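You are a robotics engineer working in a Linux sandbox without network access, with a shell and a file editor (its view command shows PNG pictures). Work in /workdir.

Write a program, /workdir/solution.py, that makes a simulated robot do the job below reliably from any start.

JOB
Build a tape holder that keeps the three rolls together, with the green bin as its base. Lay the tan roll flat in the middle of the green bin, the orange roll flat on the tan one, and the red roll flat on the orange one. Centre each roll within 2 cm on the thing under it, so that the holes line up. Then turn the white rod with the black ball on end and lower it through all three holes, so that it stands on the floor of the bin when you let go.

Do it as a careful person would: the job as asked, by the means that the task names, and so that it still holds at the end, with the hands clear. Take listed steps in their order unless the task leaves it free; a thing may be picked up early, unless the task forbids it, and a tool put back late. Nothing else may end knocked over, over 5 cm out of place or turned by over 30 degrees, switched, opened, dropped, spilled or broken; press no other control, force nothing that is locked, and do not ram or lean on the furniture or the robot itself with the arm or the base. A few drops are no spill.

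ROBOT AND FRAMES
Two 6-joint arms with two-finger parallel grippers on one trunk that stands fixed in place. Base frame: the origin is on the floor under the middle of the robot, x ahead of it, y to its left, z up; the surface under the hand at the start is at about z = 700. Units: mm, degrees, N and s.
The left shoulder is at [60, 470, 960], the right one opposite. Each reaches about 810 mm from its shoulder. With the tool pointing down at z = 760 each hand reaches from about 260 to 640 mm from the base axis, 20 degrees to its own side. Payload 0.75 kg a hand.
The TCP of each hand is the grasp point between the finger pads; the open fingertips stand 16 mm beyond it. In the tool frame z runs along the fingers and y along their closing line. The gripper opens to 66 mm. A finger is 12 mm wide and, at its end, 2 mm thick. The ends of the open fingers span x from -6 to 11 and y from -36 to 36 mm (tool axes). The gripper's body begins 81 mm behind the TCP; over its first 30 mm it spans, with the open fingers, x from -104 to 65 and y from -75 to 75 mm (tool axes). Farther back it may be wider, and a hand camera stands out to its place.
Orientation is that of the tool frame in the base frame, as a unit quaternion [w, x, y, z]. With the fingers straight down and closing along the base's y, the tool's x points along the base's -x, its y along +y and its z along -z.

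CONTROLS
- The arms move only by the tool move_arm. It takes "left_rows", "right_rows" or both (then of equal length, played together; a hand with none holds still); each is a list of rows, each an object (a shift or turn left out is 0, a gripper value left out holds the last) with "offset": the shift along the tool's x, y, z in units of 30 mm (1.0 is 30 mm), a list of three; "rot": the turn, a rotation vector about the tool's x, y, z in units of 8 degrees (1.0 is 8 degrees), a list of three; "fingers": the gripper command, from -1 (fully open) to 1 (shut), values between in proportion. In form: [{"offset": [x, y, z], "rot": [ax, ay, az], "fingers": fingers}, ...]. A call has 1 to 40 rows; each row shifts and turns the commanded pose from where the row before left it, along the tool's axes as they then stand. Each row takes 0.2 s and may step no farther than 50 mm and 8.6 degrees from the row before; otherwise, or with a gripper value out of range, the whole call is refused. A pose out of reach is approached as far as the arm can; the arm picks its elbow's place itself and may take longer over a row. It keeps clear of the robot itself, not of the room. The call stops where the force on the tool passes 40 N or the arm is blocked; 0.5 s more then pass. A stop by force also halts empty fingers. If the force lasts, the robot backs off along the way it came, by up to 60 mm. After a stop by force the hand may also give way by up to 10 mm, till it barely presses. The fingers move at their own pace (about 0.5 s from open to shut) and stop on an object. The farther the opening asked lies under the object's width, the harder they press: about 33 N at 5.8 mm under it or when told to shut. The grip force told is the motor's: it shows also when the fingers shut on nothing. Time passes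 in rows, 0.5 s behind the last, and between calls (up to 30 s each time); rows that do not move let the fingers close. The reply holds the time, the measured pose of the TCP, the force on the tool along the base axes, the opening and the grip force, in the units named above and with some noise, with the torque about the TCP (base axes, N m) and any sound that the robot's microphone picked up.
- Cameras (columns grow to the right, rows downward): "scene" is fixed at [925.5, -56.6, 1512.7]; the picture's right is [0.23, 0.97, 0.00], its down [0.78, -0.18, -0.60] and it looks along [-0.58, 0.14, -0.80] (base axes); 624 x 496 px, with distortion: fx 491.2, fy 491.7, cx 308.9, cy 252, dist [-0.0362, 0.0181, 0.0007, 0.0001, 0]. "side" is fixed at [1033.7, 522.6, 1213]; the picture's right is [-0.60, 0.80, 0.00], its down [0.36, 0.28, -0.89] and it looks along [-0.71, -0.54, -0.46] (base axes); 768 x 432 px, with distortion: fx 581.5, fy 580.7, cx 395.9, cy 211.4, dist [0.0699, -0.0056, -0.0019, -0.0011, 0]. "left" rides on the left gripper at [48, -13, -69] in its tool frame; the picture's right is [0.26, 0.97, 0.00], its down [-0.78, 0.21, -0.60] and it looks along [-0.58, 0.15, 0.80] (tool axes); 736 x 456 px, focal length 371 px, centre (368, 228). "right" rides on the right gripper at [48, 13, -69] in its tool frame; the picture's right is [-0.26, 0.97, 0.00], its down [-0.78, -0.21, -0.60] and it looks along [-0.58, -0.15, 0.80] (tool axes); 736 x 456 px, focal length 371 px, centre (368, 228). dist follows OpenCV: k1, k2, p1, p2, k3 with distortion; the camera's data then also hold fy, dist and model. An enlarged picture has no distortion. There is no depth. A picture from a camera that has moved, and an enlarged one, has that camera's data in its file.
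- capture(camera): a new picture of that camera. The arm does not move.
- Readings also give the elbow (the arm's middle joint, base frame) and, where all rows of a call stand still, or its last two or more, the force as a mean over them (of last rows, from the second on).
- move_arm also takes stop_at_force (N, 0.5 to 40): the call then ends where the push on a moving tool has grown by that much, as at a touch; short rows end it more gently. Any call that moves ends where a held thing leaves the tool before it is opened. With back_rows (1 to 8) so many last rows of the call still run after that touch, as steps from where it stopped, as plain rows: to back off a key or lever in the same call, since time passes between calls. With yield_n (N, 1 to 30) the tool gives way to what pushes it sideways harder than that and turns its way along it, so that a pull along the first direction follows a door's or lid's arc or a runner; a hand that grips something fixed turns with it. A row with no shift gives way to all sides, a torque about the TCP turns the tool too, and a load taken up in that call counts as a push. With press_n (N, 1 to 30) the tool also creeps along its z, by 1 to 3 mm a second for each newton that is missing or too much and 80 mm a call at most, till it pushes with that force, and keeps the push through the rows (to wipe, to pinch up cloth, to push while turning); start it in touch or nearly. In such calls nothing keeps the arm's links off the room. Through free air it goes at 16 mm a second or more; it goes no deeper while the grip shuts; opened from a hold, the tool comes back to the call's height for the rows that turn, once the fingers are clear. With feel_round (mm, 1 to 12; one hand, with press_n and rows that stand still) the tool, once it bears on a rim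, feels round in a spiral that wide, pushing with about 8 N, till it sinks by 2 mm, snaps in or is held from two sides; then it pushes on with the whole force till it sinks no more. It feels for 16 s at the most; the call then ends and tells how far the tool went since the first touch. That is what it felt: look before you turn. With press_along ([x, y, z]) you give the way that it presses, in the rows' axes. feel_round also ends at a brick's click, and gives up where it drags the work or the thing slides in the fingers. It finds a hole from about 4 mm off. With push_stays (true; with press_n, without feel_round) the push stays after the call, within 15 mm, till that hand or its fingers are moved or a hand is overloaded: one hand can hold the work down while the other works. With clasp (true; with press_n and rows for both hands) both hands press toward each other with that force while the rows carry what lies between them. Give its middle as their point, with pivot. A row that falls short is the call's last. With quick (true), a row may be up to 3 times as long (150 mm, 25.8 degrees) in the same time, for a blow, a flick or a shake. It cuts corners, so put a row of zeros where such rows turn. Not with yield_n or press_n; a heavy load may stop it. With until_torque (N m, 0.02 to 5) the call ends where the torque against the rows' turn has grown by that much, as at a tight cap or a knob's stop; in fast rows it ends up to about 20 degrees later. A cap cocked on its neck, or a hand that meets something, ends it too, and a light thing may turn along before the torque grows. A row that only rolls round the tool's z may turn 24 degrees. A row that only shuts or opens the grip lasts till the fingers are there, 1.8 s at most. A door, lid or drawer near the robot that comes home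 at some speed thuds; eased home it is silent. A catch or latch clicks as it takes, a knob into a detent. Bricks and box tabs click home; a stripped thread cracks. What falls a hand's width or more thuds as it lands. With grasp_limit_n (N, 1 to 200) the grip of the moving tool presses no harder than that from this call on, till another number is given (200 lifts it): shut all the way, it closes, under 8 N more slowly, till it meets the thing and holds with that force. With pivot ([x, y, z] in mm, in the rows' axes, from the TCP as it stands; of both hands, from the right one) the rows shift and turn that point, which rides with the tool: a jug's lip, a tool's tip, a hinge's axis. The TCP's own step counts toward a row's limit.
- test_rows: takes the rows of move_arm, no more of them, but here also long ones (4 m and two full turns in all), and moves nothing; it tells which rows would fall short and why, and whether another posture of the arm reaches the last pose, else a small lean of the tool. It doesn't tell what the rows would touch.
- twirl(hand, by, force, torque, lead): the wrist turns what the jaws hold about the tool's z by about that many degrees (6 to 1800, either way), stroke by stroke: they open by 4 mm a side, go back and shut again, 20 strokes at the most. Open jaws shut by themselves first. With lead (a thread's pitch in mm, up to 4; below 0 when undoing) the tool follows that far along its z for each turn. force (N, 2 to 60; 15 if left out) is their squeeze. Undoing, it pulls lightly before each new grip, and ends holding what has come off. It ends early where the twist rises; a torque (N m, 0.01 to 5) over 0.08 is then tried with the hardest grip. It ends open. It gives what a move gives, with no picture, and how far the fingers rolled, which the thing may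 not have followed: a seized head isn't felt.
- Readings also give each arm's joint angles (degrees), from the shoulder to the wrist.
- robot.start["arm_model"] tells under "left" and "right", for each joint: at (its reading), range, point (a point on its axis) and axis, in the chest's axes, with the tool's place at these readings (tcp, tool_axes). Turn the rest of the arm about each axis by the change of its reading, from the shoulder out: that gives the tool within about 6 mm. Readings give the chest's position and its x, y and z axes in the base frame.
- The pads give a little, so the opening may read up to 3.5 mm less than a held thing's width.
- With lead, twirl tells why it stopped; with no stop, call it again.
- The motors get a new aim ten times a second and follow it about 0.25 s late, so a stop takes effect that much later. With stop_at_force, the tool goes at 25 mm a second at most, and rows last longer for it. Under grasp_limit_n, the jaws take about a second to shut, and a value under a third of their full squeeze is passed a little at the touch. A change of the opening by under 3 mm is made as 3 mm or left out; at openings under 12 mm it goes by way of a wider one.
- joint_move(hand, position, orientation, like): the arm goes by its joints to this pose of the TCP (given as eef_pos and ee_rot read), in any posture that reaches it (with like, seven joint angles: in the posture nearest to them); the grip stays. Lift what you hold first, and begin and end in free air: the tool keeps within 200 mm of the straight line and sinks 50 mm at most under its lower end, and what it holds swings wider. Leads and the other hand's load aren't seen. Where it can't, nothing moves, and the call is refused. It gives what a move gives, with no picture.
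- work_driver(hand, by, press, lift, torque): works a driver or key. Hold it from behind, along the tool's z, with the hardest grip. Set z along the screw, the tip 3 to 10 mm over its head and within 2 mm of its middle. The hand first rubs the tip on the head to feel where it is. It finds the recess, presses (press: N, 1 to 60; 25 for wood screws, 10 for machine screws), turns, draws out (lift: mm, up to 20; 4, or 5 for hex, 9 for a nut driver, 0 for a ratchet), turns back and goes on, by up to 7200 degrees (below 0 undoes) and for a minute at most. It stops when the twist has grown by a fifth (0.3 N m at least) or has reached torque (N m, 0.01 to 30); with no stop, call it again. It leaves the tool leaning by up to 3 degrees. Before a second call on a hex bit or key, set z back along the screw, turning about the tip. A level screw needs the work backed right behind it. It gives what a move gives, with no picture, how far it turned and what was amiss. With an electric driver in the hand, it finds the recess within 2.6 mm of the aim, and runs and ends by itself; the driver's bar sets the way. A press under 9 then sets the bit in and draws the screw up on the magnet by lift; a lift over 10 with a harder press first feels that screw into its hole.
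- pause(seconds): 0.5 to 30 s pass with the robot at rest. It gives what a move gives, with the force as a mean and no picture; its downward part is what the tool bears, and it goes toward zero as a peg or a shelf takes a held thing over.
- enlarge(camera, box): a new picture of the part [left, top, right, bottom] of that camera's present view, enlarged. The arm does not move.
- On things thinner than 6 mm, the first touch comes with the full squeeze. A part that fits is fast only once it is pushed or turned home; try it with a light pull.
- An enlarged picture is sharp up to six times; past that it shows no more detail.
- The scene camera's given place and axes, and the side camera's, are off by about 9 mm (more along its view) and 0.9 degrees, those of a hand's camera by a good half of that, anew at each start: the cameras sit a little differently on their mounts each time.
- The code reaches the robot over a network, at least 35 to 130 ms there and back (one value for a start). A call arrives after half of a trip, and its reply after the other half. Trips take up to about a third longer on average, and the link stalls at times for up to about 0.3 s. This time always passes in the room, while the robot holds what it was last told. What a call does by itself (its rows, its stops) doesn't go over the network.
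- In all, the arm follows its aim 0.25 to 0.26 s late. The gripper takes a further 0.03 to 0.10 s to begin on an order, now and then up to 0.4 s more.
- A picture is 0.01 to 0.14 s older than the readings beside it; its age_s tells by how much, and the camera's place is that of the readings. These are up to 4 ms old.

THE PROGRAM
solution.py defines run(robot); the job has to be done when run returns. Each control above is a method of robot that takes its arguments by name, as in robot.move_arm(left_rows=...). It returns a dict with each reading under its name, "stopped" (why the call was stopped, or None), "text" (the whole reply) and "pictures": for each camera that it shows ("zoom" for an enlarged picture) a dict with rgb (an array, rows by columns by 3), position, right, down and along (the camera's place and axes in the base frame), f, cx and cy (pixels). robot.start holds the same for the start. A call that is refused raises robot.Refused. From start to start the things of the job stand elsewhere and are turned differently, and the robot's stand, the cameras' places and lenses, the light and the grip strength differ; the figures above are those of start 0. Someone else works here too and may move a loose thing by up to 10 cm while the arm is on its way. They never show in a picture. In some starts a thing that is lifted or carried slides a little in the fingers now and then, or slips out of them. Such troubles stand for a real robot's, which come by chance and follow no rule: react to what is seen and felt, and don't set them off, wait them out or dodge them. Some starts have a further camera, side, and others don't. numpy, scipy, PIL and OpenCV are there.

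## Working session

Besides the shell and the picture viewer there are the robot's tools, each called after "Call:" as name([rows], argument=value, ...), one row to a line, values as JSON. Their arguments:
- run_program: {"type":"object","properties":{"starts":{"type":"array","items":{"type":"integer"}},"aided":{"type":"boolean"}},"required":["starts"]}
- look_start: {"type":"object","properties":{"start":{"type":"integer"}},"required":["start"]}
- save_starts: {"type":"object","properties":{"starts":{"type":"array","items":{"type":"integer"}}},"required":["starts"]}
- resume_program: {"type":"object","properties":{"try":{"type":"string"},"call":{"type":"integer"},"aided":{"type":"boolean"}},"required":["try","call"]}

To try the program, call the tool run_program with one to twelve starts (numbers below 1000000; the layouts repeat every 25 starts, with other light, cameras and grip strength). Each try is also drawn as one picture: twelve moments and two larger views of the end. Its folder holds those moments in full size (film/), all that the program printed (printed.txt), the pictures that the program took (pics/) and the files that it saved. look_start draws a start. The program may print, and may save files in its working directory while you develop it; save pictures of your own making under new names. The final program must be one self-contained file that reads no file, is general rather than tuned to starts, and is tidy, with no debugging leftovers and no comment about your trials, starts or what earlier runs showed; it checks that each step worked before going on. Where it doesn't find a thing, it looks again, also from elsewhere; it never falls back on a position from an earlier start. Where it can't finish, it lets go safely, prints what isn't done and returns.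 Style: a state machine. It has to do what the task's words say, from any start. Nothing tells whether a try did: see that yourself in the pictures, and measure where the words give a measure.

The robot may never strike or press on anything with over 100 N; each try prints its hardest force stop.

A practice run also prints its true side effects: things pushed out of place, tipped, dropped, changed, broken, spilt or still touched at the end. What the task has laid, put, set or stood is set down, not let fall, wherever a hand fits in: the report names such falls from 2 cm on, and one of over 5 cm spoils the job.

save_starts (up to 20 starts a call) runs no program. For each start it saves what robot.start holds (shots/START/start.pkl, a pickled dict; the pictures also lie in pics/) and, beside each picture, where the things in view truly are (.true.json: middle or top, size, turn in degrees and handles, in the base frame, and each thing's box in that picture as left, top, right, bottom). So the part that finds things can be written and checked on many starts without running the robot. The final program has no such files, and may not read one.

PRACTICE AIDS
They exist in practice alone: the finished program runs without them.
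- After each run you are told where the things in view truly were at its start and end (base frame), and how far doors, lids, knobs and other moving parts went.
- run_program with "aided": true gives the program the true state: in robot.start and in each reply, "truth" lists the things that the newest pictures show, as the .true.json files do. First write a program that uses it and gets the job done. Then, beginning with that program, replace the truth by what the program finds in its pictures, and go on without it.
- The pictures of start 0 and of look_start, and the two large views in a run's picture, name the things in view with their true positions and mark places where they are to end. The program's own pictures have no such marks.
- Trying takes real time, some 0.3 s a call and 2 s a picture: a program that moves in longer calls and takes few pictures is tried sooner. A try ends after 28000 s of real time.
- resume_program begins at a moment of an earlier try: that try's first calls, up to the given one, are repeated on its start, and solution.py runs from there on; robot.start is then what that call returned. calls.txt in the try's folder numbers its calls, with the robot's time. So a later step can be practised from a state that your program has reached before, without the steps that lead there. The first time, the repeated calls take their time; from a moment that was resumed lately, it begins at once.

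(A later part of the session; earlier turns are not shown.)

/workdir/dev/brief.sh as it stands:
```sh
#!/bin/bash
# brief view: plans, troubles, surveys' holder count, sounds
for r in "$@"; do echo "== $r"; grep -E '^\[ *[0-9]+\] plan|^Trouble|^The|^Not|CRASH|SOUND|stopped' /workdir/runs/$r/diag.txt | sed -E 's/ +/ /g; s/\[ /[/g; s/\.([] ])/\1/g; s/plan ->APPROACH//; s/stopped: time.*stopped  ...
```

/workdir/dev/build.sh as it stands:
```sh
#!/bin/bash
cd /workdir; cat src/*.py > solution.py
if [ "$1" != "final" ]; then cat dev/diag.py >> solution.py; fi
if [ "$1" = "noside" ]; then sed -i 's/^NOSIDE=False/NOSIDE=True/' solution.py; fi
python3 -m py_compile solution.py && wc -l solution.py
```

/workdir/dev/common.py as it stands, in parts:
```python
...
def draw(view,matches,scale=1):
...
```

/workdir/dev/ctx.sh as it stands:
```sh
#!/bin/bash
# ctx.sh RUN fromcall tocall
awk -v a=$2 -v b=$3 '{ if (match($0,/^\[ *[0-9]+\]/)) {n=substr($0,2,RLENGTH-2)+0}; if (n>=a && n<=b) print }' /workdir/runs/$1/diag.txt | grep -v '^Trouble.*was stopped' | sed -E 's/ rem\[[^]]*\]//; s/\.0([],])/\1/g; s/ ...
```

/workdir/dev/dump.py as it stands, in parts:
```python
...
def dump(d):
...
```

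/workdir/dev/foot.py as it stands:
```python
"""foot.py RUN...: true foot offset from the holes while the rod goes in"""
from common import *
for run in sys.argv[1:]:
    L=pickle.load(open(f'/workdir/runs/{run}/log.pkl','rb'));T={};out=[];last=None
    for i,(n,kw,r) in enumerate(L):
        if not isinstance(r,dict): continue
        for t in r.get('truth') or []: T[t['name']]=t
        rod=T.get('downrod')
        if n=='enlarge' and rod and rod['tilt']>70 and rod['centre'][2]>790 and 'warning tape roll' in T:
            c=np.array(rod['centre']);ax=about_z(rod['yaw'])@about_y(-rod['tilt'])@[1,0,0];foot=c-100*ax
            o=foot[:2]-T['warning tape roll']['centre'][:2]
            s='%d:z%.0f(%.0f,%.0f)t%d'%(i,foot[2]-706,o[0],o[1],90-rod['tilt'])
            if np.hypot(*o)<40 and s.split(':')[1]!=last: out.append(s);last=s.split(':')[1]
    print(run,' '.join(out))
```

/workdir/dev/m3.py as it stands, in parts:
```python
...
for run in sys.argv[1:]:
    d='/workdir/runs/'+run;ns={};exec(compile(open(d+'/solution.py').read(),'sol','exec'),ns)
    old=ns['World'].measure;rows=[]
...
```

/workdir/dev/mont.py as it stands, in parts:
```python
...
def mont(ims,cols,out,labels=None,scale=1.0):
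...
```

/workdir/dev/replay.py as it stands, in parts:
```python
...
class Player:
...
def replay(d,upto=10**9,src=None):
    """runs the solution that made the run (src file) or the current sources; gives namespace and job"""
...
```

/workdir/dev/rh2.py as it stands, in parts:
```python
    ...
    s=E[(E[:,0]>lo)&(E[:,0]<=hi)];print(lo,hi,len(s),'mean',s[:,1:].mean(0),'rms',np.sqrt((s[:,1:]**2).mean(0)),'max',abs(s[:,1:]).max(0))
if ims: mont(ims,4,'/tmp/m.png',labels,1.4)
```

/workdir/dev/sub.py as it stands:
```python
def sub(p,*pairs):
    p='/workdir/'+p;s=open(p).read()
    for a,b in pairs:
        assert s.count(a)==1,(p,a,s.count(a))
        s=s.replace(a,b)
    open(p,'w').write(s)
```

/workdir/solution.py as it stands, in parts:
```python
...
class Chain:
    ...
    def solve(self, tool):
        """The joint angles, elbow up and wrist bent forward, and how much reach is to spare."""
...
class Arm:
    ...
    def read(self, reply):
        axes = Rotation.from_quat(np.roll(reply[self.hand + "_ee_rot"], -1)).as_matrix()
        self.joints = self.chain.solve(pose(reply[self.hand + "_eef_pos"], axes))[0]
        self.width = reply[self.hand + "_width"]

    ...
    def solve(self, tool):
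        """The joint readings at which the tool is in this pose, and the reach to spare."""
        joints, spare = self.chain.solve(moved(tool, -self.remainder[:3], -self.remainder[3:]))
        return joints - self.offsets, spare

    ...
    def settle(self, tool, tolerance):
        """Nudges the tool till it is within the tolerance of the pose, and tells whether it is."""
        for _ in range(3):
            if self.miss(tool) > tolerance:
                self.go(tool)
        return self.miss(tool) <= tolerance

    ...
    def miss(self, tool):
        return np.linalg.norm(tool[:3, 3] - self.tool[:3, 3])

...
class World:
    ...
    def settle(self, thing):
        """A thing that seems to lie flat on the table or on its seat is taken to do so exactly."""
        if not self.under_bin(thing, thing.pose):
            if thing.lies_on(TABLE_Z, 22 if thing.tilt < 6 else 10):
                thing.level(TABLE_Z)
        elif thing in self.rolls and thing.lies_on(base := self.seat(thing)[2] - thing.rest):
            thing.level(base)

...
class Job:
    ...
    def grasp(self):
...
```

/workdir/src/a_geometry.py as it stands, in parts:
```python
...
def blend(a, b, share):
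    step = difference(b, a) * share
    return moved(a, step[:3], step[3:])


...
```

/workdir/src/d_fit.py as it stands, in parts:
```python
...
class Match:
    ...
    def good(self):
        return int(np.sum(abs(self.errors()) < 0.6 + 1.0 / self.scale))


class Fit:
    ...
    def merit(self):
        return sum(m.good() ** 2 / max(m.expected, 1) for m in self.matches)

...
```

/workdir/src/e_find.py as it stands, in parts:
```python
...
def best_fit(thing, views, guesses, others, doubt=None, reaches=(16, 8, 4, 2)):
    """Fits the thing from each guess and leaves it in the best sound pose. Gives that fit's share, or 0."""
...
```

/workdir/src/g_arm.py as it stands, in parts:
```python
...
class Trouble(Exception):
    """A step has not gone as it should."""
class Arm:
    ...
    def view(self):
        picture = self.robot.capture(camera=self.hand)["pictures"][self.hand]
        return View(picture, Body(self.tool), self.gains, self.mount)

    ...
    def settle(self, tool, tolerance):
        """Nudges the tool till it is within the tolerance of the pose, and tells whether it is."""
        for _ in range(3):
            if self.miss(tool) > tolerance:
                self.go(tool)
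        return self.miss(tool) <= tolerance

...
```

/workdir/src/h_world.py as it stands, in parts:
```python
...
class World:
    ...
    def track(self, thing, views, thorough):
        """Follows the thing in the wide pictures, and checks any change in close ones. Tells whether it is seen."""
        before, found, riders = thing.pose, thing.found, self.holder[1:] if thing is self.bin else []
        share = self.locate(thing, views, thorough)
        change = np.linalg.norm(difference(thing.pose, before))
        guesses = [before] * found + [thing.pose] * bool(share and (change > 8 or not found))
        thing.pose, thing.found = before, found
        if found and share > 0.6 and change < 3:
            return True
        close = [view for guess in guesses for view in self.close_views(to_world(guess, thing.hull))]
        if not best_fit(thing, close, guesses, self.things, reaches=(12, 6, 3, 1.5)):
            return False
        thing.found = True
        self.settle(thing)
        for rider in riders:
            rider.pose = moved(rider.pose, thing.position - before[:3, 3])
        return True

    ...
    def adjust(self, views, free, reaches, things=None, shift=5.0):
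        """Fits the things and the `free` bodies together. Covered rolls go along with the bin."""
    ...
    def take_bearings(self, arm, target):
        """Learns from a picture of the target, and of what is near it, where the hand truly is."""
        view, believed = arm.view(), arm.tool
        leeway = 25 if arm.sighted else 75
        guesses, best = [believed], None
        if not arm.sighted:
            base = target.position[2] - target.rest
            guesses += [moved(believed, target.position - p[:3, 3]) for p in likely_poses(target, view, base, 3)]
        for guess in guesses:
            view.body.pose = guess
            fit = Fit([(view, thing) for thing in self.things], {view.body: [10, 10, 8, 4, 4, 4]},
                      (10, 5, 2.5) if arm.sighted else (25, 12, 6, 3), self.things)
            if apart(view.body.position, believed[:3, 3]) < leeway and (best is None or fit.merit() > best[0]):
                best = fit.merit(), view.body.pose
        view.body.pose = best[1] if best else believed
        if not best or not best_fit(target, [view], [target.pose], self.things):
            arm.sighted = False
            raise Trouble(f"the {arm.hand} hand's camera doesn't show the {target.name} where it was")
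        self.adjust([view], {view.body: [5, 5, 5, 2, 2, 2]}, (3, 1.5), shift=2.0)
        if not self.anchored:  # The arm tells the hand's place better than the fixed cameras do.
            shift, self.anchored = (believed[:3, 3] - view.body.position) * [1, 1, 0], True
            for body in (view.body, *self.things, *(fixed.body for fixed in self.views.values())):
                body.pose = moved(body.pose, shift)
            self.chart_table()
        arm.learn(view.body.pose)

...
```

Call:
run_program(starts=[214,219,221,222,300,301,302,303,304,305,306,307], aided=true)

```text
start 214: the program ran to its end; ended at 350 s after 306 calls; force stops 0; side effects: none; picture: runs/033_start214/film.png
truly, at the start (base frame, mm): tape roll middle [412.0, 281.0, 724.0], turned 153.0 degrees; first green parts bin top [420.0, 57.0, 706.0], turned -1.0 degrees; marking tape roll middle [411.0, -166.0, 725.0], turned 84.0 degrees; warning tape roll middle [587.0, -120.0, 724.0], turned 143.0 degrees; downrod middle [615.0, 233.0, 721.0], turned 61.0 degrees; parts bin middle [420.0, 57.0, 730.0], turned -1.0 degrees
truly, at the end (base frame, mm): tape roll middle [419.0, 60.0, 730.0], turned -1.0 degrees; marking tape roll middle [419.0, 57.0, 779.0], turned 70.0 degrees; warning tape roll middle [421.0, 60.0, 828.0], turned 163.0 degrees; downrod middle [421.0, 59.0, 806.0], turned 170.0 degrees
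Trouble in CARRY: the right arm was stopped in row 6 (right hand): the held thing left the tool; the commanded pose is now the measured one
Trouble in CARRY: the rod can't be put down as it is held
The tape holder is built.
cpu 73 s True

start 219: the program ran to its end; ended at 304 s after 246 calls; force stops 0; side effects: none; picture: runs/033_start219/film.png
truly, at the start (base frame, mm): tape roll middle [398.0, 150.0, 724.0], turned -10.0 degrees; first green parts bin top [367.0, -51.0, 706.0], turned 4.0 degrees; marking tape roll middle [358.0, -229.0, 725.0], turned -4.0 degrees; warning tape roll middle [548.0, -337.0, 724.0], turned -125.0 degrees; downrod middle [578.0, 28.0, 721.0], turned 4.0 degrees; parts bin middle [367.0, -51.0, 730.0], turned 4.0 degrees; tape measure middle [750.0, -262.0, 733.0], turned -90.0 degrees
truly, at the end (base frame, mm): tape roll middle [366.0, -45.0, 730.0], turned -105.0 degrees; marking tape roll middle [368.0, -47.0, 779.0], turned 39.0 degrees; warning tape roll middle [366.0, -46.0, 828.0], turned -126.0 degrees; downrod middle [367.0, -48.0, 806.0], turned 90.0 degrees
The tape holder is built.
cpu 68 s True

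start 221: the program ran to its end; ended at 240 s after 213 calls; force stops 0; side effects: none; picture: runs/033_start221/film.png
truly, at the start (base frame, mm): tape roll middle [351.0, 218.0, 724.0], turned 104.0 degrees; first green parts bin top [348.0, 50.0, 706.0], turned -90.0 degrees; marking tape roll middle [362.0, -125.0, 725.0], turned 8.0 degrees; warning tape roll middle [527.0, -233.0, 724.0], turned 31.0 degrees; downrod middle [603.0, 230.0, 721.0], turned -145.0 degrees; parts bin middle [348.0, 50.0, 730.0], turned -90.0 degrees
truly, at the end (base frame, mm): tape roll middle [342.0, 46.0, 730.0], turned 19.0 degrees; marking tape roll middle [342.0, 45.0, 779.0], turned -53.0 degrees; warning tape roll middle [341.0, 45.0, 828.0], turned 41.0 degrees; downrod middle [343.0, 46.0, 806.0], turned 179.0 degrees
The tape holder is built.
cpu 53 s True

start 222: the program ran to its end; ended at 303 s after 258 calls; force stops 0; side effects: none; picture: runs/033_start222/film.png
truly, at the start (base frame, mm): tape roll middle [346.0, 248.0, 724.0], turned 154.0 degrees; first green parts bin top [403.0, -4.0, 706.0], turned -179.0 degrees; marking tape roll middle [307.0, -153.0, 725.0], turned 169.0 degrees; warning tape roll middle [577.0, -253.0, 724.0], turned 74.0 degrees; downrod middle [559.0, 91.0, 721.0], turned -99.0 degrees; parts bin middle [403.0, -4.0, 730.0], turned -179.0 degrees
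truly, at the end (base frame, mm): tape roll middle [399.0, 0.0, 730.0], turned -37.0 degrees; marking tape roll middle [400.0, -2.0, 779.0], turned -1.0 degrees; warning tape roll middle [401.0, 0.0, 828.0], turned 105.0 degrees; downrod middle [399.0, -1.0, 806.0], turned 65.0 degrees
The tape holder is built.
cpu 68 s True

start 300: the program ran to its end; ended at 240 s after 231 calls; force stops 0; side effects: none; picture: runs/033_start300/film.png
truly, at the start (base frame, mm): tape roll middle [399.0, 306.0, 724.0], turned 146.0 degrees; first green parts bin top [425.0, 69.0, 706.0], turned 160.0 degrees; marking tape roll middle [349.0, -123.0, 725.0], turned 112.0 degrees; warning tape roll middle [617.0, -86.0, 724.0], turned 74.0 degrees; downrod middle [574.0, 274.0, 721.0], turned -132.0 degrees; parts bin middle [425.0, 69.0, 730.0], turned 160.0 degrees
truly, at the end (base frame, mm): tape roll middle [423.0, 74.0, 730.0], turned -57.0 degrees; marking tape roll middle [423.0, 74.0, 779.0], turned 82.0 degrees; warning tape roll middle [421.0, 75.0, 828.0], turned 84.0 degrees; downrod middle [422.0, 75.0, 806.0], turned 103.0 degrees
The tape holder is built.
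cpu 53 s True

start 301: the program ran to its end; ended at 256 s after 219 calls; force stops 0; side effects: none; picture: runs/033_start301/film.png
truly, at the start (base frame, mm): tape roll middle [312.0, 306.0, 724.0], turned -58.0 degrees; first green parts bin top [330.0, 23.0, 706.0], turned -90.0 degrees; marking tape roll middle [305.0, -136.0, 725.0], turned -173.0 degrees; warning tape roll middle [566.0, -196.0, 724.0], turned -22.0 degrees; downrod middle [575.0, 143.0, 721.0], turned 134.0 degrees; parts bin middle [330.0, 23.0, 730.0], turned -90.0 degrees
truly, at the end (base frame, mm): tape roll middle [325.0, 21.0, 730.0], turned -89.0 degrees; marking tape roll middle [328.0, 21.0, 779.0], turned 125.0 degrees; warning tape roll middle [326.0, 21.0, 828.0], turned 12.0 degrees; downrod middle [328.0, 20.0, 806.0], turned 135.0 degrees
The tape holder is built.
cpu 58 s True

start 302: the program ran to its end; ended at 269 s after 222 calls; force stops 0; side effects: none; picture: runs/033_start302/film.png
truly, at the start (base frame, mm): tape roll middle [379.0, 184.0, 724.0], turned -48.0 degrees; first green parts bin top [368.0, -39.0, 706.0], turned -102.0 degrees; marking tape roll middle [367.0, -300.0, 725.0], turned -89.0 degrees; warning tape roll middle [625.0, -288.0, 724.0], turned 0.0 degrees; downrod middle [569.0, 204.0, 721.0], turned 153.0 degrees; parts bin middle [368.0, -39.0, 730.0], turned -102.0 degrees
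truly, at the end (base frame, mm): tape roll middle [360.0, -34.0, 730.0], turned -65.0 degrees; marking tape roll middle [360.0, -34.0, 779.0], turned 7.0 degrees; warning tape roll middle [362.0, -36.0, 828.0], turned 34.0 degrees; downrod middle [362.0, -36.0, 806.0], turned 91.0 degrees
Trouble in APPROACH: the left hand's camera doesn't show the tan roll where it was
The tape holder is built.
cpu 54 s True

start 303: the program ran to its end; ended at 273 s after 239 calls; force stops 0; side effects: none; picture: runs/033_start303/film.png
truly, at the start (base frame, mm): tape roll middle [344.0, 265.0, 724.0], turned -168.0 degrees; first green parts bin top [326.0, 55.0, 706.0], turned 6.0 degrees; marking tape roll middle [349.0, -133.0, 725.0], turned -54.0 degrees; warning tape roll middle [539.0, -66.0, 724.0], turned -21.0 degrees; downrod middle [511.0, 257.0, 721.0], turned 128.0 degrees; parts bin middle [326.0, 55.0, 730.0], turned 6.0 degrees; tape measure middle [700.0, -137.0, 733.0], turned -90.0 degrees
truly, at the end (base frame, mm): tape roll middle [327.0, 63.0, 730.0], turned -174.0 degrees; marking tape roll middle [328.0, 61.0, 779.0], turned 78.0 degrees; warning tape roll middle [327.0, 61.0, 828.0], turned -3.0 degrees; downrod middle [327.0, 62.0, 806.0], turned 131.0 degrees
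Trouble in APPROACH: the right hand's camera doesn't show the orange roll where it was
The tape holder is built.
cpu 59 s True

start 304: the program ran to its end; ended at 250 s after 213 calls; force stops 0; side effects: none; picture: runs/033_start304/film.png
truly, at the start (base frame, mm): tape roll middle [384.0, 119.0, 724.0], turned 151.0 degrees; first green parts bin top [385.0, -70.0, 706.0], turned -153.0 degrees; marking tape roll middle [362.0, -262.0, 725.0], turned 95.0 degrees; warning tape roll middle [551.0, -300.0, 724.0], turned -125.0 degrees; downrod middle [546.0, 131.0, 721.0], turned 90.0 degrees; parts bin middle [385.0, -70.0, 730.0], turned -153.0 degrees
truly, at the end (base frame, mm): tape roll middle [383.0, -67.0, 730.0], turned 62.0 degrees; marking tape roll middle [384.0, -70.0, 779.0], turned 97.0 degrees; warning tape roll middle [383.0, -68.0, 828.0], turned -110.0 degrees; downrod middle [385.0, -68.0, 806.0], turned -162.0 degrees
Trouble in APPROACH: the right hand's camera doesn't show the orange roll where it was
The tape holder is built.
cpu 55 s True

start 305: the program ran to its end; ended at 342 s after 319 calls; force stops 0; side effects: none; picture: runs/033_start305/film.png
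truly, at the start (base frame, mm): tape roll middle [324.0, 312.0, 724.0], turned 49.0 degrees; first green parts bin top [475.0, 81.0, 706.0], turned -172.0 degrees; marking tape roll middle [376.0, -215.0, 725.0], turned 157.0 degrees; warning tape roll middle [562.0, -197.0, 724.0], turned 96.0 degrees; downrod middle [470.0, 298.0, 721.0], turned -74.0 degrees; parts bin middle [475.0, 81.0, 730.0], turned -172.0 degrees; tape measure middle [700.0, -143.0, 733.0], turned -90.0 degrees
truly, at the end (base frame, mm): tape roll middle [477.0, 69.0, 730.0], turned -62.0 degrees; marking tape roll middle [476.0, 70.0, 779.0], turned -170.0 degrees; warning tape roll middle [476.0, 72.0, 828.0], turned 150.0 degrees; downrod middle [476.0, 69.0, 806.0], turned -72.0 degrees
The tape holder is built.
cpu 84 s True

start 306: the program ran to its end; ended at 235 s after 222 calls; force stops 0; side effects: none; picture: runs/033_start306/film.png
truly, at the start (base frame, mm): tape roll middle [333.0, 260.0, 724.0], turned -134.0 degrees; first green parts bin top [330.0, 8.0, 706.0], turned -90.0 degrees; marking tape roll middle [308.0, -236.0, 725.0], turned -148.0 degrees; warning tape roll middle [573.0, -192.0, 724.0], turned -56.0 degrees; downrod middle [502.0, 178.0, 721.0], turned -64.0 degrees; parts bin middle [330.0, 8.0, 730.0], turned -90.0 degrees
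truly, at the end (base frame, mm): tape roll middle [327.0, 5.0, 730.0], turned 127.0 degrees; marking tape roll middle [329.0, 6.0, 779.0], turned 127.0 degrees; warning tape roll middle [327.0, 6.0, 828.0], turned -3.0 degrees; downrod middle [327.0, 5.0, 806.0], turned 127.0 degrees
The tape holder is built.
cpu 53 s True

start 307: the program ran to its end; ended at 289 s after 265 calls; force stops 0; side effects: none; picture: runs/033_start307/film.png
truly, at the start (base frame, mm): tape roll middle [365.0, 148.0, 724.0], turned -118.0 degrees; first green parts bin top [389.0, -45.0, 706.0], turned -90.0 degrees; marking tape roll middle [356.0, -311.0, 725.0], turned 156.0 degrees; warning tape roll middle [636.0, -235.0, 724.0], turned -63.0 degrees; downrod middle [573.0, 91.0, 721.0], turned 82.0 degrees; parts bin middle [389.0, -45.0, 730.0], turned -90.0 degrees; tape measure middle [750.0, -270.0, 733.0], turned -90.0 degrees
truly, at the end (base frame, mm): tape roll middle [383.0, -45.0, 730.0], turned -17.0 degrees; marking tape roll middle [382.0, -45.0, 779.0], turned -89.0 degrees; warning tape roll middle [382.0, -45.0, 828.0], turned -29.0 degrees; downrod middle [383.0, -46.0, 806.0], turned 162.0 degrees
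Trouble in APPROACH: the right hand's camera doesn't show the orange roll where it was
Trouble in GRASP: the fingers don't get round the red roll
The tape holder is built.
cpu 60 s True
```

```bash
cd /workdir; dev/brief.sh 033_start{214,302,303,304,305,307}; cd dev; python3 foot.py 033_start{214,219,221,222,300,301,302,303,304,305,306,307}; grep -h "survey" ../runs/033_start305/diag.txt | cut -c1-200
```

```text
== 033_start214
[16]  tan roll left pick[466 -118 0 -0]
[62]  orange roll right pick[429 -64 -0 -20]
[110]  red roll right pick[605 138 0 20]
 stopped in row 6 (right hand): the held thing left the tool; the commanded pose is now the measured one
Trouble in CARRY: the right arm was stopped in row 6 (right hand): the held thing left the tool; the commanded pose is now the mea
[144] plan ->SEARCH 
[149]  red roll right pick[587 141 0 20]
[202]  rod left spot [580 240] pick[604 -85 12 0]
Trouble in CARRY: the rod can't be put down as it is held
[246]  rod left pick[605 -108 8 20]
The tape holder is built.
== 033_start302
[14]  tan roll left pick[456 55 -0 -0]
Trouble in APPROACH: the left hand's camera doesn't show the tan roll where it was
[29]  tan roll left pick[371 132 0 -0]
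[74]  orange roll right pick[388 -58 0 -0]
[119]  red roll right pick[555 130 -0 0]
[162]  rod left pick[497 -1 0 -0]
The tape holder is built.
== 033_start303
[16]  tan roll left pick[396 57 0 0]
[63]  orange roll right pick[480 -48 0 0]
Trouble in APPROACH: the right hand's camera doesn't show the orange roll where it was
[86]  orange roll right pick[538 48 0 0]
[142]  red roll right pick[595 136 -0 10]
[183]  rod left pick[432 31 0 -0]
The tape holder is built.
== 033_start304
[14]  tan roll left pick[517 -74 0 -10]
[56]  orange roll right pick[405 -58 0 -0]
Trouble in APPROACH: the right hand's camera doesn't show the orange roll where it was
[69]  orange roll right pick[411 -85 0 0]
[118]  red roll right pick[560 -72 0 -0]
[157]  rod left pick[549 62 -8 -0]
The tape holder is built.
== 033_start305
[16]  tan roll left pick[347 -65 -0 0]
[70]  orange roll right spot [316 -48] pick[443 119 -0 0]
[117]  orange roll left pick[546 141 0 0]
[127]  orange roll left pick[634 -151 -0 20]
[178]  red roll right spot [340 -72] pick[553 -27 -0 0]
[223]  red roll left pick[565 94 -0 0]
[265]  rod left pick[496 -136 0 10]
The tape holder is built.
== 033_start307
[18]  tan roll left pick[453 51 -0 0]
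[71]  orange roll right pick[375 115 -0 -0]
Trouble in APPROACH: the right hand's camera doesn't show the orange roll where it was
[90]  orange roll right pick[471 109 0 0]
[142]  red roll right pick[582 121 -0 10]
Trouble in GRASP: the fingers don't get round the red roll
[162]  red roll right pick[583 -123 0 10]
[207]  rod left pick[603 70 -8 -25]
The tape holder is built.
033_start214 270:z181(-2,-6)t-3 277:z168(-3,-0)t-1 281:z114(-1,3)t0 285:z77(0,-1)t0 289:z32(-1,1)t0 294:z0(0,-1)t0
033_start219 209:z182(6,10)t3 216:z161(0,1)t0 221:z121(1,-0)t0 225:z78(-1,1)t0 229:z32(0,0)t0 234:z0(1,-2)t0
033_start221 177:z180(5,1)t-4 180:z180(5,2)t-4 184:z166(1,-2)t0 188:z118(2,-1)t0 192:z76(0,1)t0 196:z32(0,0)t0 201:z0(2,-0)t1 207:z0(2,1)t0
033_start222 223:z179(7,4)t2 230:z165(-1,-0)t-1 235:z122(-1,0)t-1 239:z76(1,-1)t-1 243:z32(0,-0)t-1 247:z0(-1,-1)t0 252:z0(-2,-1)t0
033_start300 199:z182(2,-1)t0 202:z182(2,-2)t0 206:z124(1,-2)t0 210:z81(1,0)t0 214:z35(2,-1)t0 219:z0(2,-0)t1 225:z0(1,0)t0
033_start301 182:z182(-7,1)t1 185:z182(-8,1)t2 189:z174(3,-4)t0 193:z117(1,-0)t1 197:z77(3,0)t0 201:z32(-2,-3)t1 206:z0(2,-1)t1 212:z0(2,-1)t0
033_start302 185:z178(5,10)t3 192:z159(-2,2)t0 196:z117(-2,2)t0 201:z74(-1,2)t0 205:z32(-1,-0)t0 210:z0(0,0)t0 216:z0(0,-0)t0
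033_start303 206:z183(6,-0)t0 210:z164(0,0)t1 214:z121(0,0)t0 218:z79(1,-0)t0 222:z33(2,1)t0 227:z0(0,1)t1 233:z0(0,1)t0
033_start304 176:z178(-5,2)t1 183:z160(-1,2)t0 187:z121(3,0)t0 191:z77(2,0)t0 195:z30(0,0)t0 200:z0(2,-1)t0 206:z0(2,0)t0
033_start305 283:z182(-2,6)t1 290:z162(-2,1)t1 294:z120(-1,-2)t0 298:z77(0,-2)t0 302:z31(0,0)t0 307:z0(0,-3)t0
033_start306 185:z182(3,-6)t0 192:z166(0,0)t0 197:z124(3,-0)t0 201:z76(0,-0)t0 205:z33(-1,1)t0 210:z0(0,-1)t0
033_start307 228:z184(-4,-2)t0 235:z164(1,0)t0 236:z163(1,0)t0 239:z121(2,-1)t0 243:z76(1,1)t0 247:z32(1,0)t0 252:z0(2,-1)t0 258:z0(1,-1)t0
[ 16] survey  ->PLAN     gauge[4.1 4.3] green[0. 0. 0.] tan[-0.6 -0.3  0. ] orange[ 0.3 -0.5 -0. ] red[ 0.3 -0.2  0. ] rod[-0.4 -0.3  0. ] holder 1
[ 70] survey  ->PLAN     gauge[-0.6 -0.1] green[0. 0. 0.] tan[ 0.4 -0.4  0.3] orange[ 0.6 -0.7  0. ] red[ 0.6 -0.3  0. ] rod[-0.1 -0.4  0. ] holder 2
[117] survey  ->PLAN     gauge[-0.6 -0. ] green[0. 0. 0.] tan[ 0.4 -0.4  0.3] orange[ 0.2 -0.4  0. ] red[ 0.6 -0.3  0. ] rod[-0.  -0.3  0. ] holder 2
[178] survey  ->PLAN     gauge[-1.1 -0.1] green[0. 0. 0.] tan[-3.   2.4  0.3] orange[ 0.1 -0.5  0.3] red[ 0.1 -0.4  0. ] rod[-0.5 -0.3  0. ] holder 3
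[223] survey  ->PLAN     gauge[-1.  -0.1] green[0. 0. 0.] tan[-3.   2.4  0.3] orange[ 0.2 -0.5  0.3] red[-0.1 -0.5  0. ] rod[-0.5 -0.3  0. ] holder 3
[265] survey  ->PLAN     gauge[-1.  -0.2] green[0. 0. 0.] tan[-3.   2.4  0.3] orange[ 0.1 -0.6  0.3] red[-0.6 -0.6  0.3] rod[-0.6 -0.4  0. ] holder 4
[319] survey  ->DONE     gauge[-1.1 -0.1] green[0. 0. 0.] tan[-3.   2.4  0.3] orange[ 0.1 -0.6  0.3] red[-0.6 -0.5  0.3] rod[-0.2 -0.2  0.1] holder 5
```

```bash
cd /workdir && grep -E "release|lower" runs/033_start305/diag.txt | cut -c1-200 | head -8; echo; sed -n '/^\[142\]/,/^\[17/p' runs/033_start307/diag.txt | cut -c1-230; echo; sed -n '/^\[202\]/,/^\[246\] plan/p' runs/033_start214/diag.txt | cut -c1-230; for r in 302 303 304 307; do grep -B1 -A4 "Trouble in APPR" runs/033_start$r/diag.txt | cut -c1-200|head -3; done
```

```text
[ 56] lower   ->RELEASE  w15.8 tool[432.7  75.3 737.5] true[477.0, 74.0, 730.0] tilt0 est-true[-0.1 -0.6  0.3] tilt0.3 inbin[-0.7  2.1  0. ] ph0.0 held[ 5.  44.2  6.1] ax[ -3.3  -0.9 -57.2]
[ 61] release ->SURVEY   w26.7 tool[436.   78.8 796.2] true[476.0, 74.0, 730.0] tilt0 est-true[ 0.4 -0.4  0.3] tilt0.0 inbin[-0.7  2.1  0. ] ph0.0
[103] lower   ->RELEASE  w16.5 tool[354.  -24.5 731.9] true[316.0, -47.0, 725.0] tilt0 est-true[-0.1 -0.6 -0.1] tilt0.1 inbin[176.3  96.6  -5. ] ph-1.0 held[ -0.7 -44.5   6.8] ax[  0.4   0.3 -57.3]
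[108] release ->SURVEY   w34.6 tool[352.9 -24.3 784.3] true[316.0, -47.0, 725.0] tilt0 est-true[ 0.2 -0.4  0. ] tilt0.0 inbin[176.3  96.6  -5. ] ph-1.0
[166] lower   ->RELEASE  w15.8 tool[433.   78.1 797.1] true[477.0, 70.0, 779.0] tilt0 est-true[-0.9 -0.5  0.5] tilt0.5 inbin[-1.8  1.3 49. ] ph0.0 held[ -4.  -43.9  17.2] ax[ 18.2   0.3 -54.3]
[171] release ->SURVEY   w27.1 tool[434.9  94.7 848.2] true[476.0, 70.0, 779.0] tilt0 est-true[ 0.1 -0.5  0.3] tilt0.0 inbin[-0.8  1.2 49. ] ph0.0
[213] lower   ->RELEASE  w16.2 tool[295.7 -68.1 730.7] true[340.0, -71.0, 724.0] tilt0 est-true[-0.2 -0.3  0.1] tilt0.2 inbin[157.6 116.4  -6. ] ph10.0 held[  3.3 -44.2   5.8] ax[ -0.2   1.1 -57.3]
[218] release ->SURVEY   w34.0 tool[297.7 -68.  783.9] true[340.0, -71.0, 724.0] tilt0 est-true[-0.1 -0.3  0. ] tilt0.0 inbin[157.6 116.4  -6. ] ph10.0

[142] survey  ->PLAN     gauge[-0.7 -2.3] green[0. 0. 0.] tan[-0.9 -0.3  0.3] orange[ 0.3 -0.1  0.3] red[-1.1 -0.9  0. ] rod[ 0.1 -1.1  0. ] holder 3
[142] plan    ->APPROACH red roll right  pick[582. 121.  -0.  10.] opening 44
[150] approach->GRASP    w43.7 tool[ 588.9 -242.6  780.5] off[ 1.4  0.2 -0.5 -3.2  0.2 -3.6] rem[-0.3 -0.1 -0. ] true[636.0, -235.0, 724.0] tilt0 est-true[-1.1 -0.9  0. ] tilt0.0
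[155] grasp   ->TROUBLE  w43.7 tool[ 585.9 -235.9  729. ] true[636.0, -235.0, 724.0] tilt0 est-true[-1.1 -0.9  0. ] tilt0.0 phase1.9
Trouble in GRASP: the fingers don't get round the red roll
[155] recover ->WITHDRAW w43.7 tool[ 585.9 -235.9  729. ] true[636.0, -235.0, 724.0] tilt0 est-true[-1.1 -0.9  0. ] tilt0.0
[157] withdraw->SURVEY   w43.7 tool[ 584.5 -244.   776.5] true[636.0, -235.0, 724.0] tilt0 est-true[-1.1 -0.9  0. ] tilt0.0
[162] survey  ->PLAN     gauge[-0.7 -2.3] green[0. 0. 0.] tan[-0.9 -0.3  0.3] orange[ 0.3 -0.1  0.3] red[-1.1 -0.9  0. ] rod[ 0.2 -1.1  0. ] holder 3
[162] plan    ->APPROACH red roll right  pick[ 583. -123.    0.   10.] opening 44
[172] approach->GRASP    w43.7 tool[ 599.2 -261.3  779.8] off[ 1.4  0.1 -0.2 -3.2  0.2 -3.6] rem[ 0. -0.  0.] true[636.0, -235.0, 724.0] tilt0 est-true[-0.6 -1.2  0. ] tilt0.0

[202] survey  ->PLAN     gauge[-4.6  2.1] green[0. 0. 0.] tan[0.3 1.5 0.3] orange[0.5 0.5 0.3] red[-0.   0.4  0.3] rod[-3.   3.6  0. ] holder 4
[202] plan    ->APPROACH rod left spot [580. 240.] pick[604. -85.  12.   0.] opening 38
[208] approach->GRASP    w37.9 tool[601.9 243.  770.1] off[ 0.9 -0.1 -0.8 -2.1  1.1 -2.7] rem[-0. -0.  0.] true[615.0, 233.0, 721.0] tilt0 est-true[-3.   3.7  0. ] tilt0.0
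[211] grasp   ->LIFT     w21.6 tool[613.8 240.5 723.9] true[615.0, 233.0, 721.0] tilt0 est-true[-3.   3.7  0. ] tilt0.0
[213] lift    ->CARRY    w24.2 tool[611.1 240.2 757.2] true[614.0, 234.0, 751.0] tilt23 est-true[-4.6  1.3  1.7] tilt22.2 hang-112 ball[-70.9   3.3  35.1]
[213] carry   ->TROUBLE  w24.2 tool[611.1 240.2 757.2] true[614.0, 234.0, 751.0] tilt23 est-true[-4.6  1.3  1.7] tilt22.2 at[602. -85.  12.   0.] hang-112 ball[-70.9   3.3  35.1]
Trouble in CARRY: the rod can't be put down as it is held
[215] recover ->SET_ASIDE w24.0 tool[611.2 240.  757.7] true[614.0, 234.0, 752.0] tilt23 est-true[-4.1  1.7  0.9] tilt22.4 hang-112 ball[-71.6   3.4  35.6]
[215] set_aside->CARRY    w24.0 tool[611.2 240.  757.7] true[614.0, 234.0, 752.0] tilt23 est-true[-4.1  1.7  0.9] tilt22.4 hang-112 ball[-71.6   3.4  35.6]
[223] carry   ->ALIGN    w24.0 tool[575.6 218.1 765.6] true[581.0, 219.0, 758.0] tilt19 est-true[29.3 17.6 -5.1] tilt22.4 at[579.  80.  -1. -21.] hang-112 ball[-71.6   3.4  35.6]
[226] align   ->LOWER    w24.0 tool[577.  217.9 763.6] true[581.0, 219.0, 758.0] tilt19 est-true[-2.4  3.7 -0.5] tilt1.6 inbin[159.2 162.8  28. ] ph5.0 hang-112 ball[-68.9   3.4  35.2]
[235] lower   ->RELEASE  w24.0 tool[574.4 213.5 728.6] true[580.0, 214.0, 723.0] tilt19 est-true[-4.   4.2 -0.1] tilt1.7 inbin[158.3 157.8  -7. ] ph4.0 hang-115 ball[-67.6   3.3  37.7]
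[241] release ->SURVEY   w42.0 tool[576.1 234.9 779.8] true[584.0, 214.0, 721.0] tilt0 est-true[-3.4  3.9  0. ] tilt0.0 inbin[162.3 157.9  -9. ] ph4.0
[246] survey  ->PLAN     gauge[-4.6  2.2] green[0. 0. 0.] tan[0.3 1.5 0.3] orange[0.5 0.5 0.3] red[0.  0.6 0.3] rod[-3.1  3.5  0. ] holder 4
[246] plan    ->APPROACH rod left  pick[ 605. -108.    8.   20.] opening 56
[ 20] approach->TROUBLE  w43.9 tool[423.1 177.1 775.5] off[-1.1  0.   0.   3.1 -0.   0.8] rem[-0.2  0.1 -0.2] true[396.0, 237.0, 724.0] tilt0 est-true[-16.  -53.4   0. ] tilt0.0
Trouble in APPROACH: the left hand's camera doesn't show the tan roll where it was
[ 20] recover ->WITHDRAW w43.9 tool[423.1 177.1 775.5] true[396.0, 237.0, 724.0] tilt0 est-true[-16.  -53.4   0. ] tilt0.0
[ 73] approach->TROUBLE  w44.0 tool[ 391.8 -124.7  777.6] off[-0.   0.3 -0.7 -0.7  0.6  0.9] rem[0.2 0.3 0.1] true[433.0, -134.0, 725.0] tilt0 est-true[-83.7   2.    0. ] tilt0.0
Trouble in APPROACH: the right hand's camera doesn't show the orange roll where it was
[ 73] recover ->WITHDRAW w44.0 tool[ 391.8 -124.7  777.6] true[433.0, -134.0, 725.0] tilt0 est-true[-83.7   2.    0. ] tilt0.0
[ 62] approach->TROUBLE  w44.2 tool[ 405.5 -257.2  843.2] off[0. 0. 0. 0. 0. 0.] rem[0. 0. 0.] true[362.0, -262.0, 725.0] tilt0 est-true[-1.2  0.1  0. ] tilt0.0
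Trouble in APPROACH: the right hand's camera doesn't show the orange roll where it was
[ 62] recover ->WITHDRAW w44.2 tool[ 405.5 -257.2  843.2] true[362.0, -262.0, 725.0] tilt0 est-true[-1.2  0.1  0. ] tilt0.0
[ 79] approach->TROUBLE  w44.0 tool[ 398.8 -313.7  776.9] off[ 0.7 -0.2  0.2 -2.5 -0.2  1.8] rem[-0.4  0.2 -0.1] true[447.0, -283.0, 725.0] tilt0 est-true[-92.2 -28.2   0. ] tilt0.0
Trouble in APPROACH: the right hand's camera doesn't show the orange roll where it was
[ 79] recover ->WITHDRAW w44.0 tool[ 398.8 -313.7  776.9] true[447.0, -283.0, 725.0] tilt0 est-true[-92.2 -28.2   0. ] tilt0.0
```

```bash
cd /workdir/dev && cat > t304.py <<'EOF'
from replay import *
import io,contextlib
d='/workdir/runs/033_start304'
with contextlib.redirect_stdout(io.StringIO()): ns,job=replay(d,61)
W=job.world;m=job.move;a=m.arm;P=W.robot._r;P.upto=62
F=ns['Fit'];init=F.__init__;fits=[]
def new(self,sights,free,reaches,others=()):
    init(self,sights,free,reaches,others);v=self.matches[0].view
    print(reaches,'merit %.0f'%self.merit(),ns['difference'](v.body.pose,a.tool),[(x.thing.name[:3],x.good(),x.expected) for x in self.matches if x.expected]);fits.append(draw(v,self.matches))
F.__init__=new
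try: W.take_bearings(a,m.thing)
except Exception as e: print(e)
mont(fits[:6],2,'/tmp/m.png')
EOF
python3 t304.py; cd ..; dev/ctx.sh 033_start307 148 157 | cut -c1-220
```

```text
(25, 12, 6, 3) merit 311 [-4.7  2.4  3.2  1.   1.1 -3.9] [('gre', 96, 106), ('tan', 88, 101), ('ora', 63, 71), ('red', 75, 77), ('rod', 24, 31)]
(25, 12, 6, 3) merit 311 [-4.7  2.4  3.2  1.   1.  -3.9] [('gre', 96, 106), ('tan', 88, 101), ('ora', 63, 71), ('red', 75, 77), ('rod', 24, 31)]
(16, 8, 4, 2) merit 0 [-4.7  2.4  3.2  1.   1.1 -3.9] [('ora', 0, 71)]
the right hand's camera doesn't show the orange roll where it was
[150] approach->GRASP w43.7 tool[588.9 -242.6 780.5] off[1.4 0.2 -0.5 -3.2 0.2 -3.6] true[636 -235 724] tilt0 est-true[-1.1 -0.9 0] tilt0.0
[155] grasp ->TROUBLE w43.7 tool[585.9 -235.9 729] true[636 -235 724] tilt0 est-true[-1.1 -0.9 0] tilt0.0 phase1.9
Trouble in GRASP: the fingers don't get round the red roll
[155] recover ->WITHDRAW w43.7 tool[585.9 -235.9 729] true[636 -235 724] tilt0 est-true[-1.1 -0.9 0] tilt0.0
[157] withdraw->SURVEY w43.7 tool[584.5 -244 776.5] true[636 -235 724] tilt0 est-true[-1.1 -0.9 0] tilt0.0
```

View /tmp/m.png

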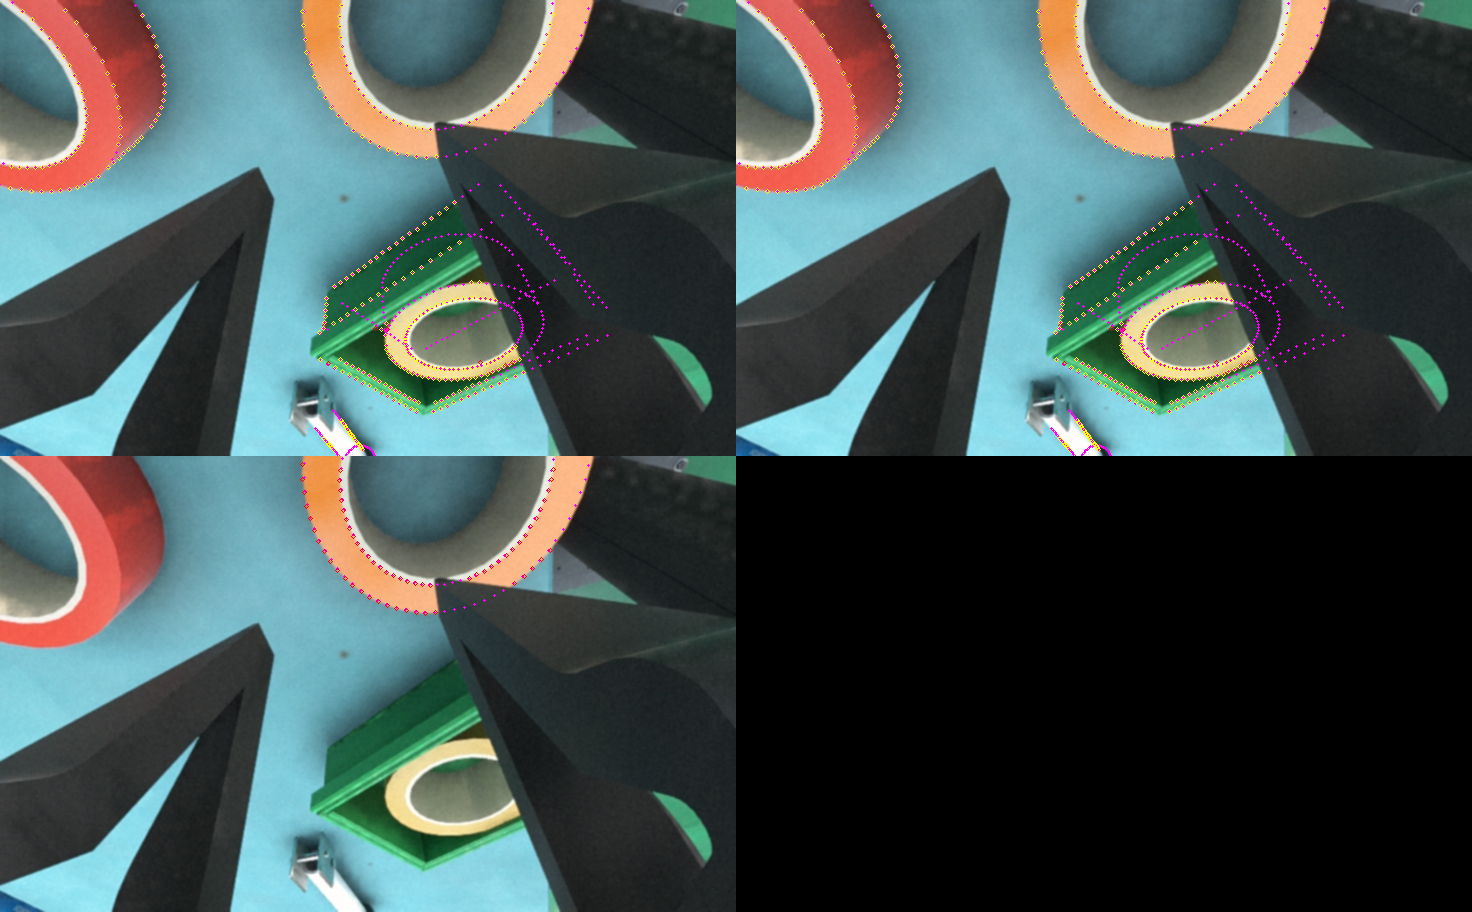

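```bash
cd /workdir/dev && cat > t307.py <<'EOF'
from replay import *
import io,contextlib
d='/workdir/runs/033_start307'
with contextlib.redirect_stdout(io.StringIO()): ns,job=replay(d,150,d+'/solution.py')
W=job.world;m=job.move;a=m.arm;P=W.robot._r;P.upto=155
go=ns['Arm'].go
def g(self,*t,**k):
    print('before',ns['difference'](self.tool,m.pick),'slack',self.slack,'j',self.joints)
    go(self,*t,**k);r=P.log[P.n][2]
    print(' after',ns['difference'](self.tool,m.pick),'slack',self.slack,'j',self.joints,'aim',self.solve(t[-1]),r['right_force'])
ns['Arm'].go=g
try: job.grasp()
except BaseException as e: print(e)
EOF
python3 t307.py
```

```text
before [-1.4 -8.8 44.6 -0.2  0.3 -0.1] slack [ 1.  1. -1.  1. -1. -1.] j [ 19.   55.3  55.2  12.8  65.9 117.3]
 after [ 4.5  1.5  2.8  0.4 -1.   0.1] slack [ 1.  1. -1.  1. -1. -1.] j [ 19.7  60.7  52.9  13.3  61.2 116.9] aim (array([ 19.8,  60.7,  53.4,  13.2,  61.8, 117.2]), np.float64(39.574969892566855)) [5.2, 1.0, 4.1]
before [ 4.4  1.3  2.6  0.2 -1.   0.1] slack [ 1.  1. -1.  1. -1. -1.] j [ 19.7  60.7  52.9  13.3  61.2 116.9]
 after [-3.9 -0.2 -3.3 -0.4  0.6  0. ] slack [ 0.9 -0.2  1.   1.   1.   1. ] j [ 19.9  60.7  54.1  13.2  61.7 117.2] aim (array([ 19.7,  60.6,  53.5,  13.4,  61.6, 117. ]), np.float64(40.107824325709885)) [13.9, 4.2, -3.8]
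before [-3.9 -0.2 -3.3 -0.4  0.6  0. ] slack [ 0.9 -0.2  1.   1.   1.   1. ] j [ 19.9  60.7  54.1  13.2  61.7 117.2]
 after [ 5.4  0.8  7.2  0.2 -0.5  0.2] slack [-1.  -0.9 -1.   1.  -0.5 -1. ] j [ 19.6  60.8  51.8  13.4  62.7 116.9] aim (array([ 19.7,  60.6,  53.5,  13.4,  61.6, 117. ]), np.float64(40.107824325709885)) [5.3, 3.8, -3.7]
before [ 5.4  0.8  7.2  0.2 -0.5  0.2] slack [-1.  -0.9 -1.   1.  -0.5 -1. ] j [ 19.6  60.8  51.8  13.4  62.7 116.9]
 after [-4.3 -2.1 -6.9 -0.3  0.6 -0.2] slack [ 1.  -1.   1.   1.  -1.   0.9] j [ 19.7  60.7  54.7  13.4  60.9 117.1] aim (array([ 19.7,  60.6,  53.5,  13.4,  61.6, 117. ]), np.float64(40.107824325709885)) [7.5, 2.5, -7.6]
[155] grasp   ->TROUBLE  w43.7 tool[ 585.9 -235.9  729. ] true[636.0, -235.0, 724.0] tilt0 est-true[-1.1 -0.9  0. ] tilt0.0 phase1.9
the fingers don't get round the red roll
```

```bash
cd /workdir/dev && cat > st.py <<'EOF'
"""how the nudges of settle go"""
from replay import *
import io,contextlib
for run in sys.argv[1:]:
    d='/workdir/runs/'+run;ns={};exec(compile(open(d+'/solution.py').read(),'sol','exec'),ns)
    A=ns['Arm'];go=A.go;settle=A.settle;out=[];cur=[None];rows=[]
    def g(self,*t,**k):
        j0,s0=self.joints,self.slack;aim=self.solve(t[-1])[0]
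        go(self,*t,**k)
        if cur[0] is not None: cur[0].append(self.miss(t[-1]));rows.append((aim-j0,self.slack-s0,self.joints-j0))
    def s(self,tool,tol):
        cur[0]=[self.miss(tool)]
        try: return settle(self,tool,tol)
        finally:
            if len(cur[0])>1: out.append('>'.join('%.0f'%x for x in cur[0]))
            cur[0]=None
    A.go=g;A.settle=s
    with contextlib.redirect_stdout(io.StringIO()):
        try: ns['run'](Player(d))
        except Stop: pass
    print(run,' '.join(out),flush=True);pickle.dump(rows,open(f'/tmp/st_{run}.pkl','wb'))
EOF
(timeout 570 python3 st.py 033_start{214,219,221,222,300,301} > /tmp/s0.txt 2>&1 &) ; timeout 570 python3 st.py 033_start{302,303,304,305,306,307} > /tmp/s1.txt 2>&1; sleep 5; cat /tmp/s0.txt /tmp/s1.txt
```

```text
033_start214 5>1 6>1
033_start219 2>2 3>1
033_start221 2>1
033_start222 6>4>1 2>2 3>1 3>0 2>2 2>3>1
033_start300 
033_start302 3>2>2 3>4>4>1
033_start303 2>2>1 2>1 2>1
033_start304 
033_start305 6>2 3>1 2>2
033_start306 3>4>1 3>0
033_start307 5>5>9>8 3>2
```

```bash
cd /workdir/dev && python3 - <<'EOF'
from sub import sub
sub('src/g_arm.py',
("""        for _ in range(3):
            if self.miss(tool) > tolerance:
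                self.go(tool)
""","""        for share in (1, 0.7, 0.5):  # Ever less, as the joints may overshoot.
            if self.miss(tool) > tolerance:
                self.go(blend(self.tool, tool, share))
"""))
sub('src/h_world.py',
("""        view.body.pose = best[1] if best else believed
        if not best or not best_fit(target, [view], [target.pose], self.things):
            arm.sighted = False
            raise Trouble(f"the {arm.hand} hand's camera doesn't show the {target.name} where it was")
        self.adjust([view], {view.body: [5, 5, 5, 2, 2, 2]}, (3, 1.5), shift=2.0)
""","""        refine = functools.partial(self.adjust, [view], {view.body: [5, 5, 5, 2, 2, 2]}, (3, 1.5), shift=2.0)
        if best:
            view.body.pose = best[1]
            refine()
        if not best or not best_fit(target, [view], [target.pose], self.things):
            arm.sighted = False
            raise Trouble(f"the {arm.hand} hand's camera doesn't show the {target.name} where it was")
        refine()
"""))
EOF
python3 t304.py; cd ..; awk 'length>120{print FILENAME": "FNR}' src/*.py; dev/build.sh noside
```

```text
(25, 12, 6, 3) merit 311 [-4.6  2.6  3.2  1.   1.  -3.9] [('gre', 96, 106), ('tan', 88, 101), ('ora', 63, 71), ('red', 75, 77), ('rod', 24, 31)]
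(25, 12, 6, 3) merit 311 [-4.6  2.6  3.2  1.   1.  -3.9] [('gre', 96, 106), ('tan', 88, 101), ('ora', 63, 71), ('red', 75, 77), ('rod', 24, 31)]
(3, 1.5) merit 326 [-4.6  3.2  2.4  1.   0.9 -3.9] [('gre', 103, 105), ('tan', 89, 102), ('ora', 62, 69), ('red', 75, 77), ('rod', 24, 31)]
(16, 8, 4, 2) merit 56 [-4.6  3.2  2.4  1.   0.9 -3.9] [('ora', 63, 71)]
(3, 1.5) merit 326 [-4.5  3.3  2.1  1.1  0.9 -3.9] [('gre', 102, 104), ('tan', 89, 102), ('ora', 63, 70), ('red', 75, 77), ('rod', 24, 31)]
2082 solution.py
```

```bash
cd /workdir && for d in runs/0*; do [ -d $d/pics ] && [ ! -f $d/pics/000_side.png ] && echo -n "$(basename $d) "; done; echo; df -h /workdir | tail -1
```

```text
028_start215 029_start215 030_start215 032_start222 
/dev/vda        252G   11G   71G  13% /
```

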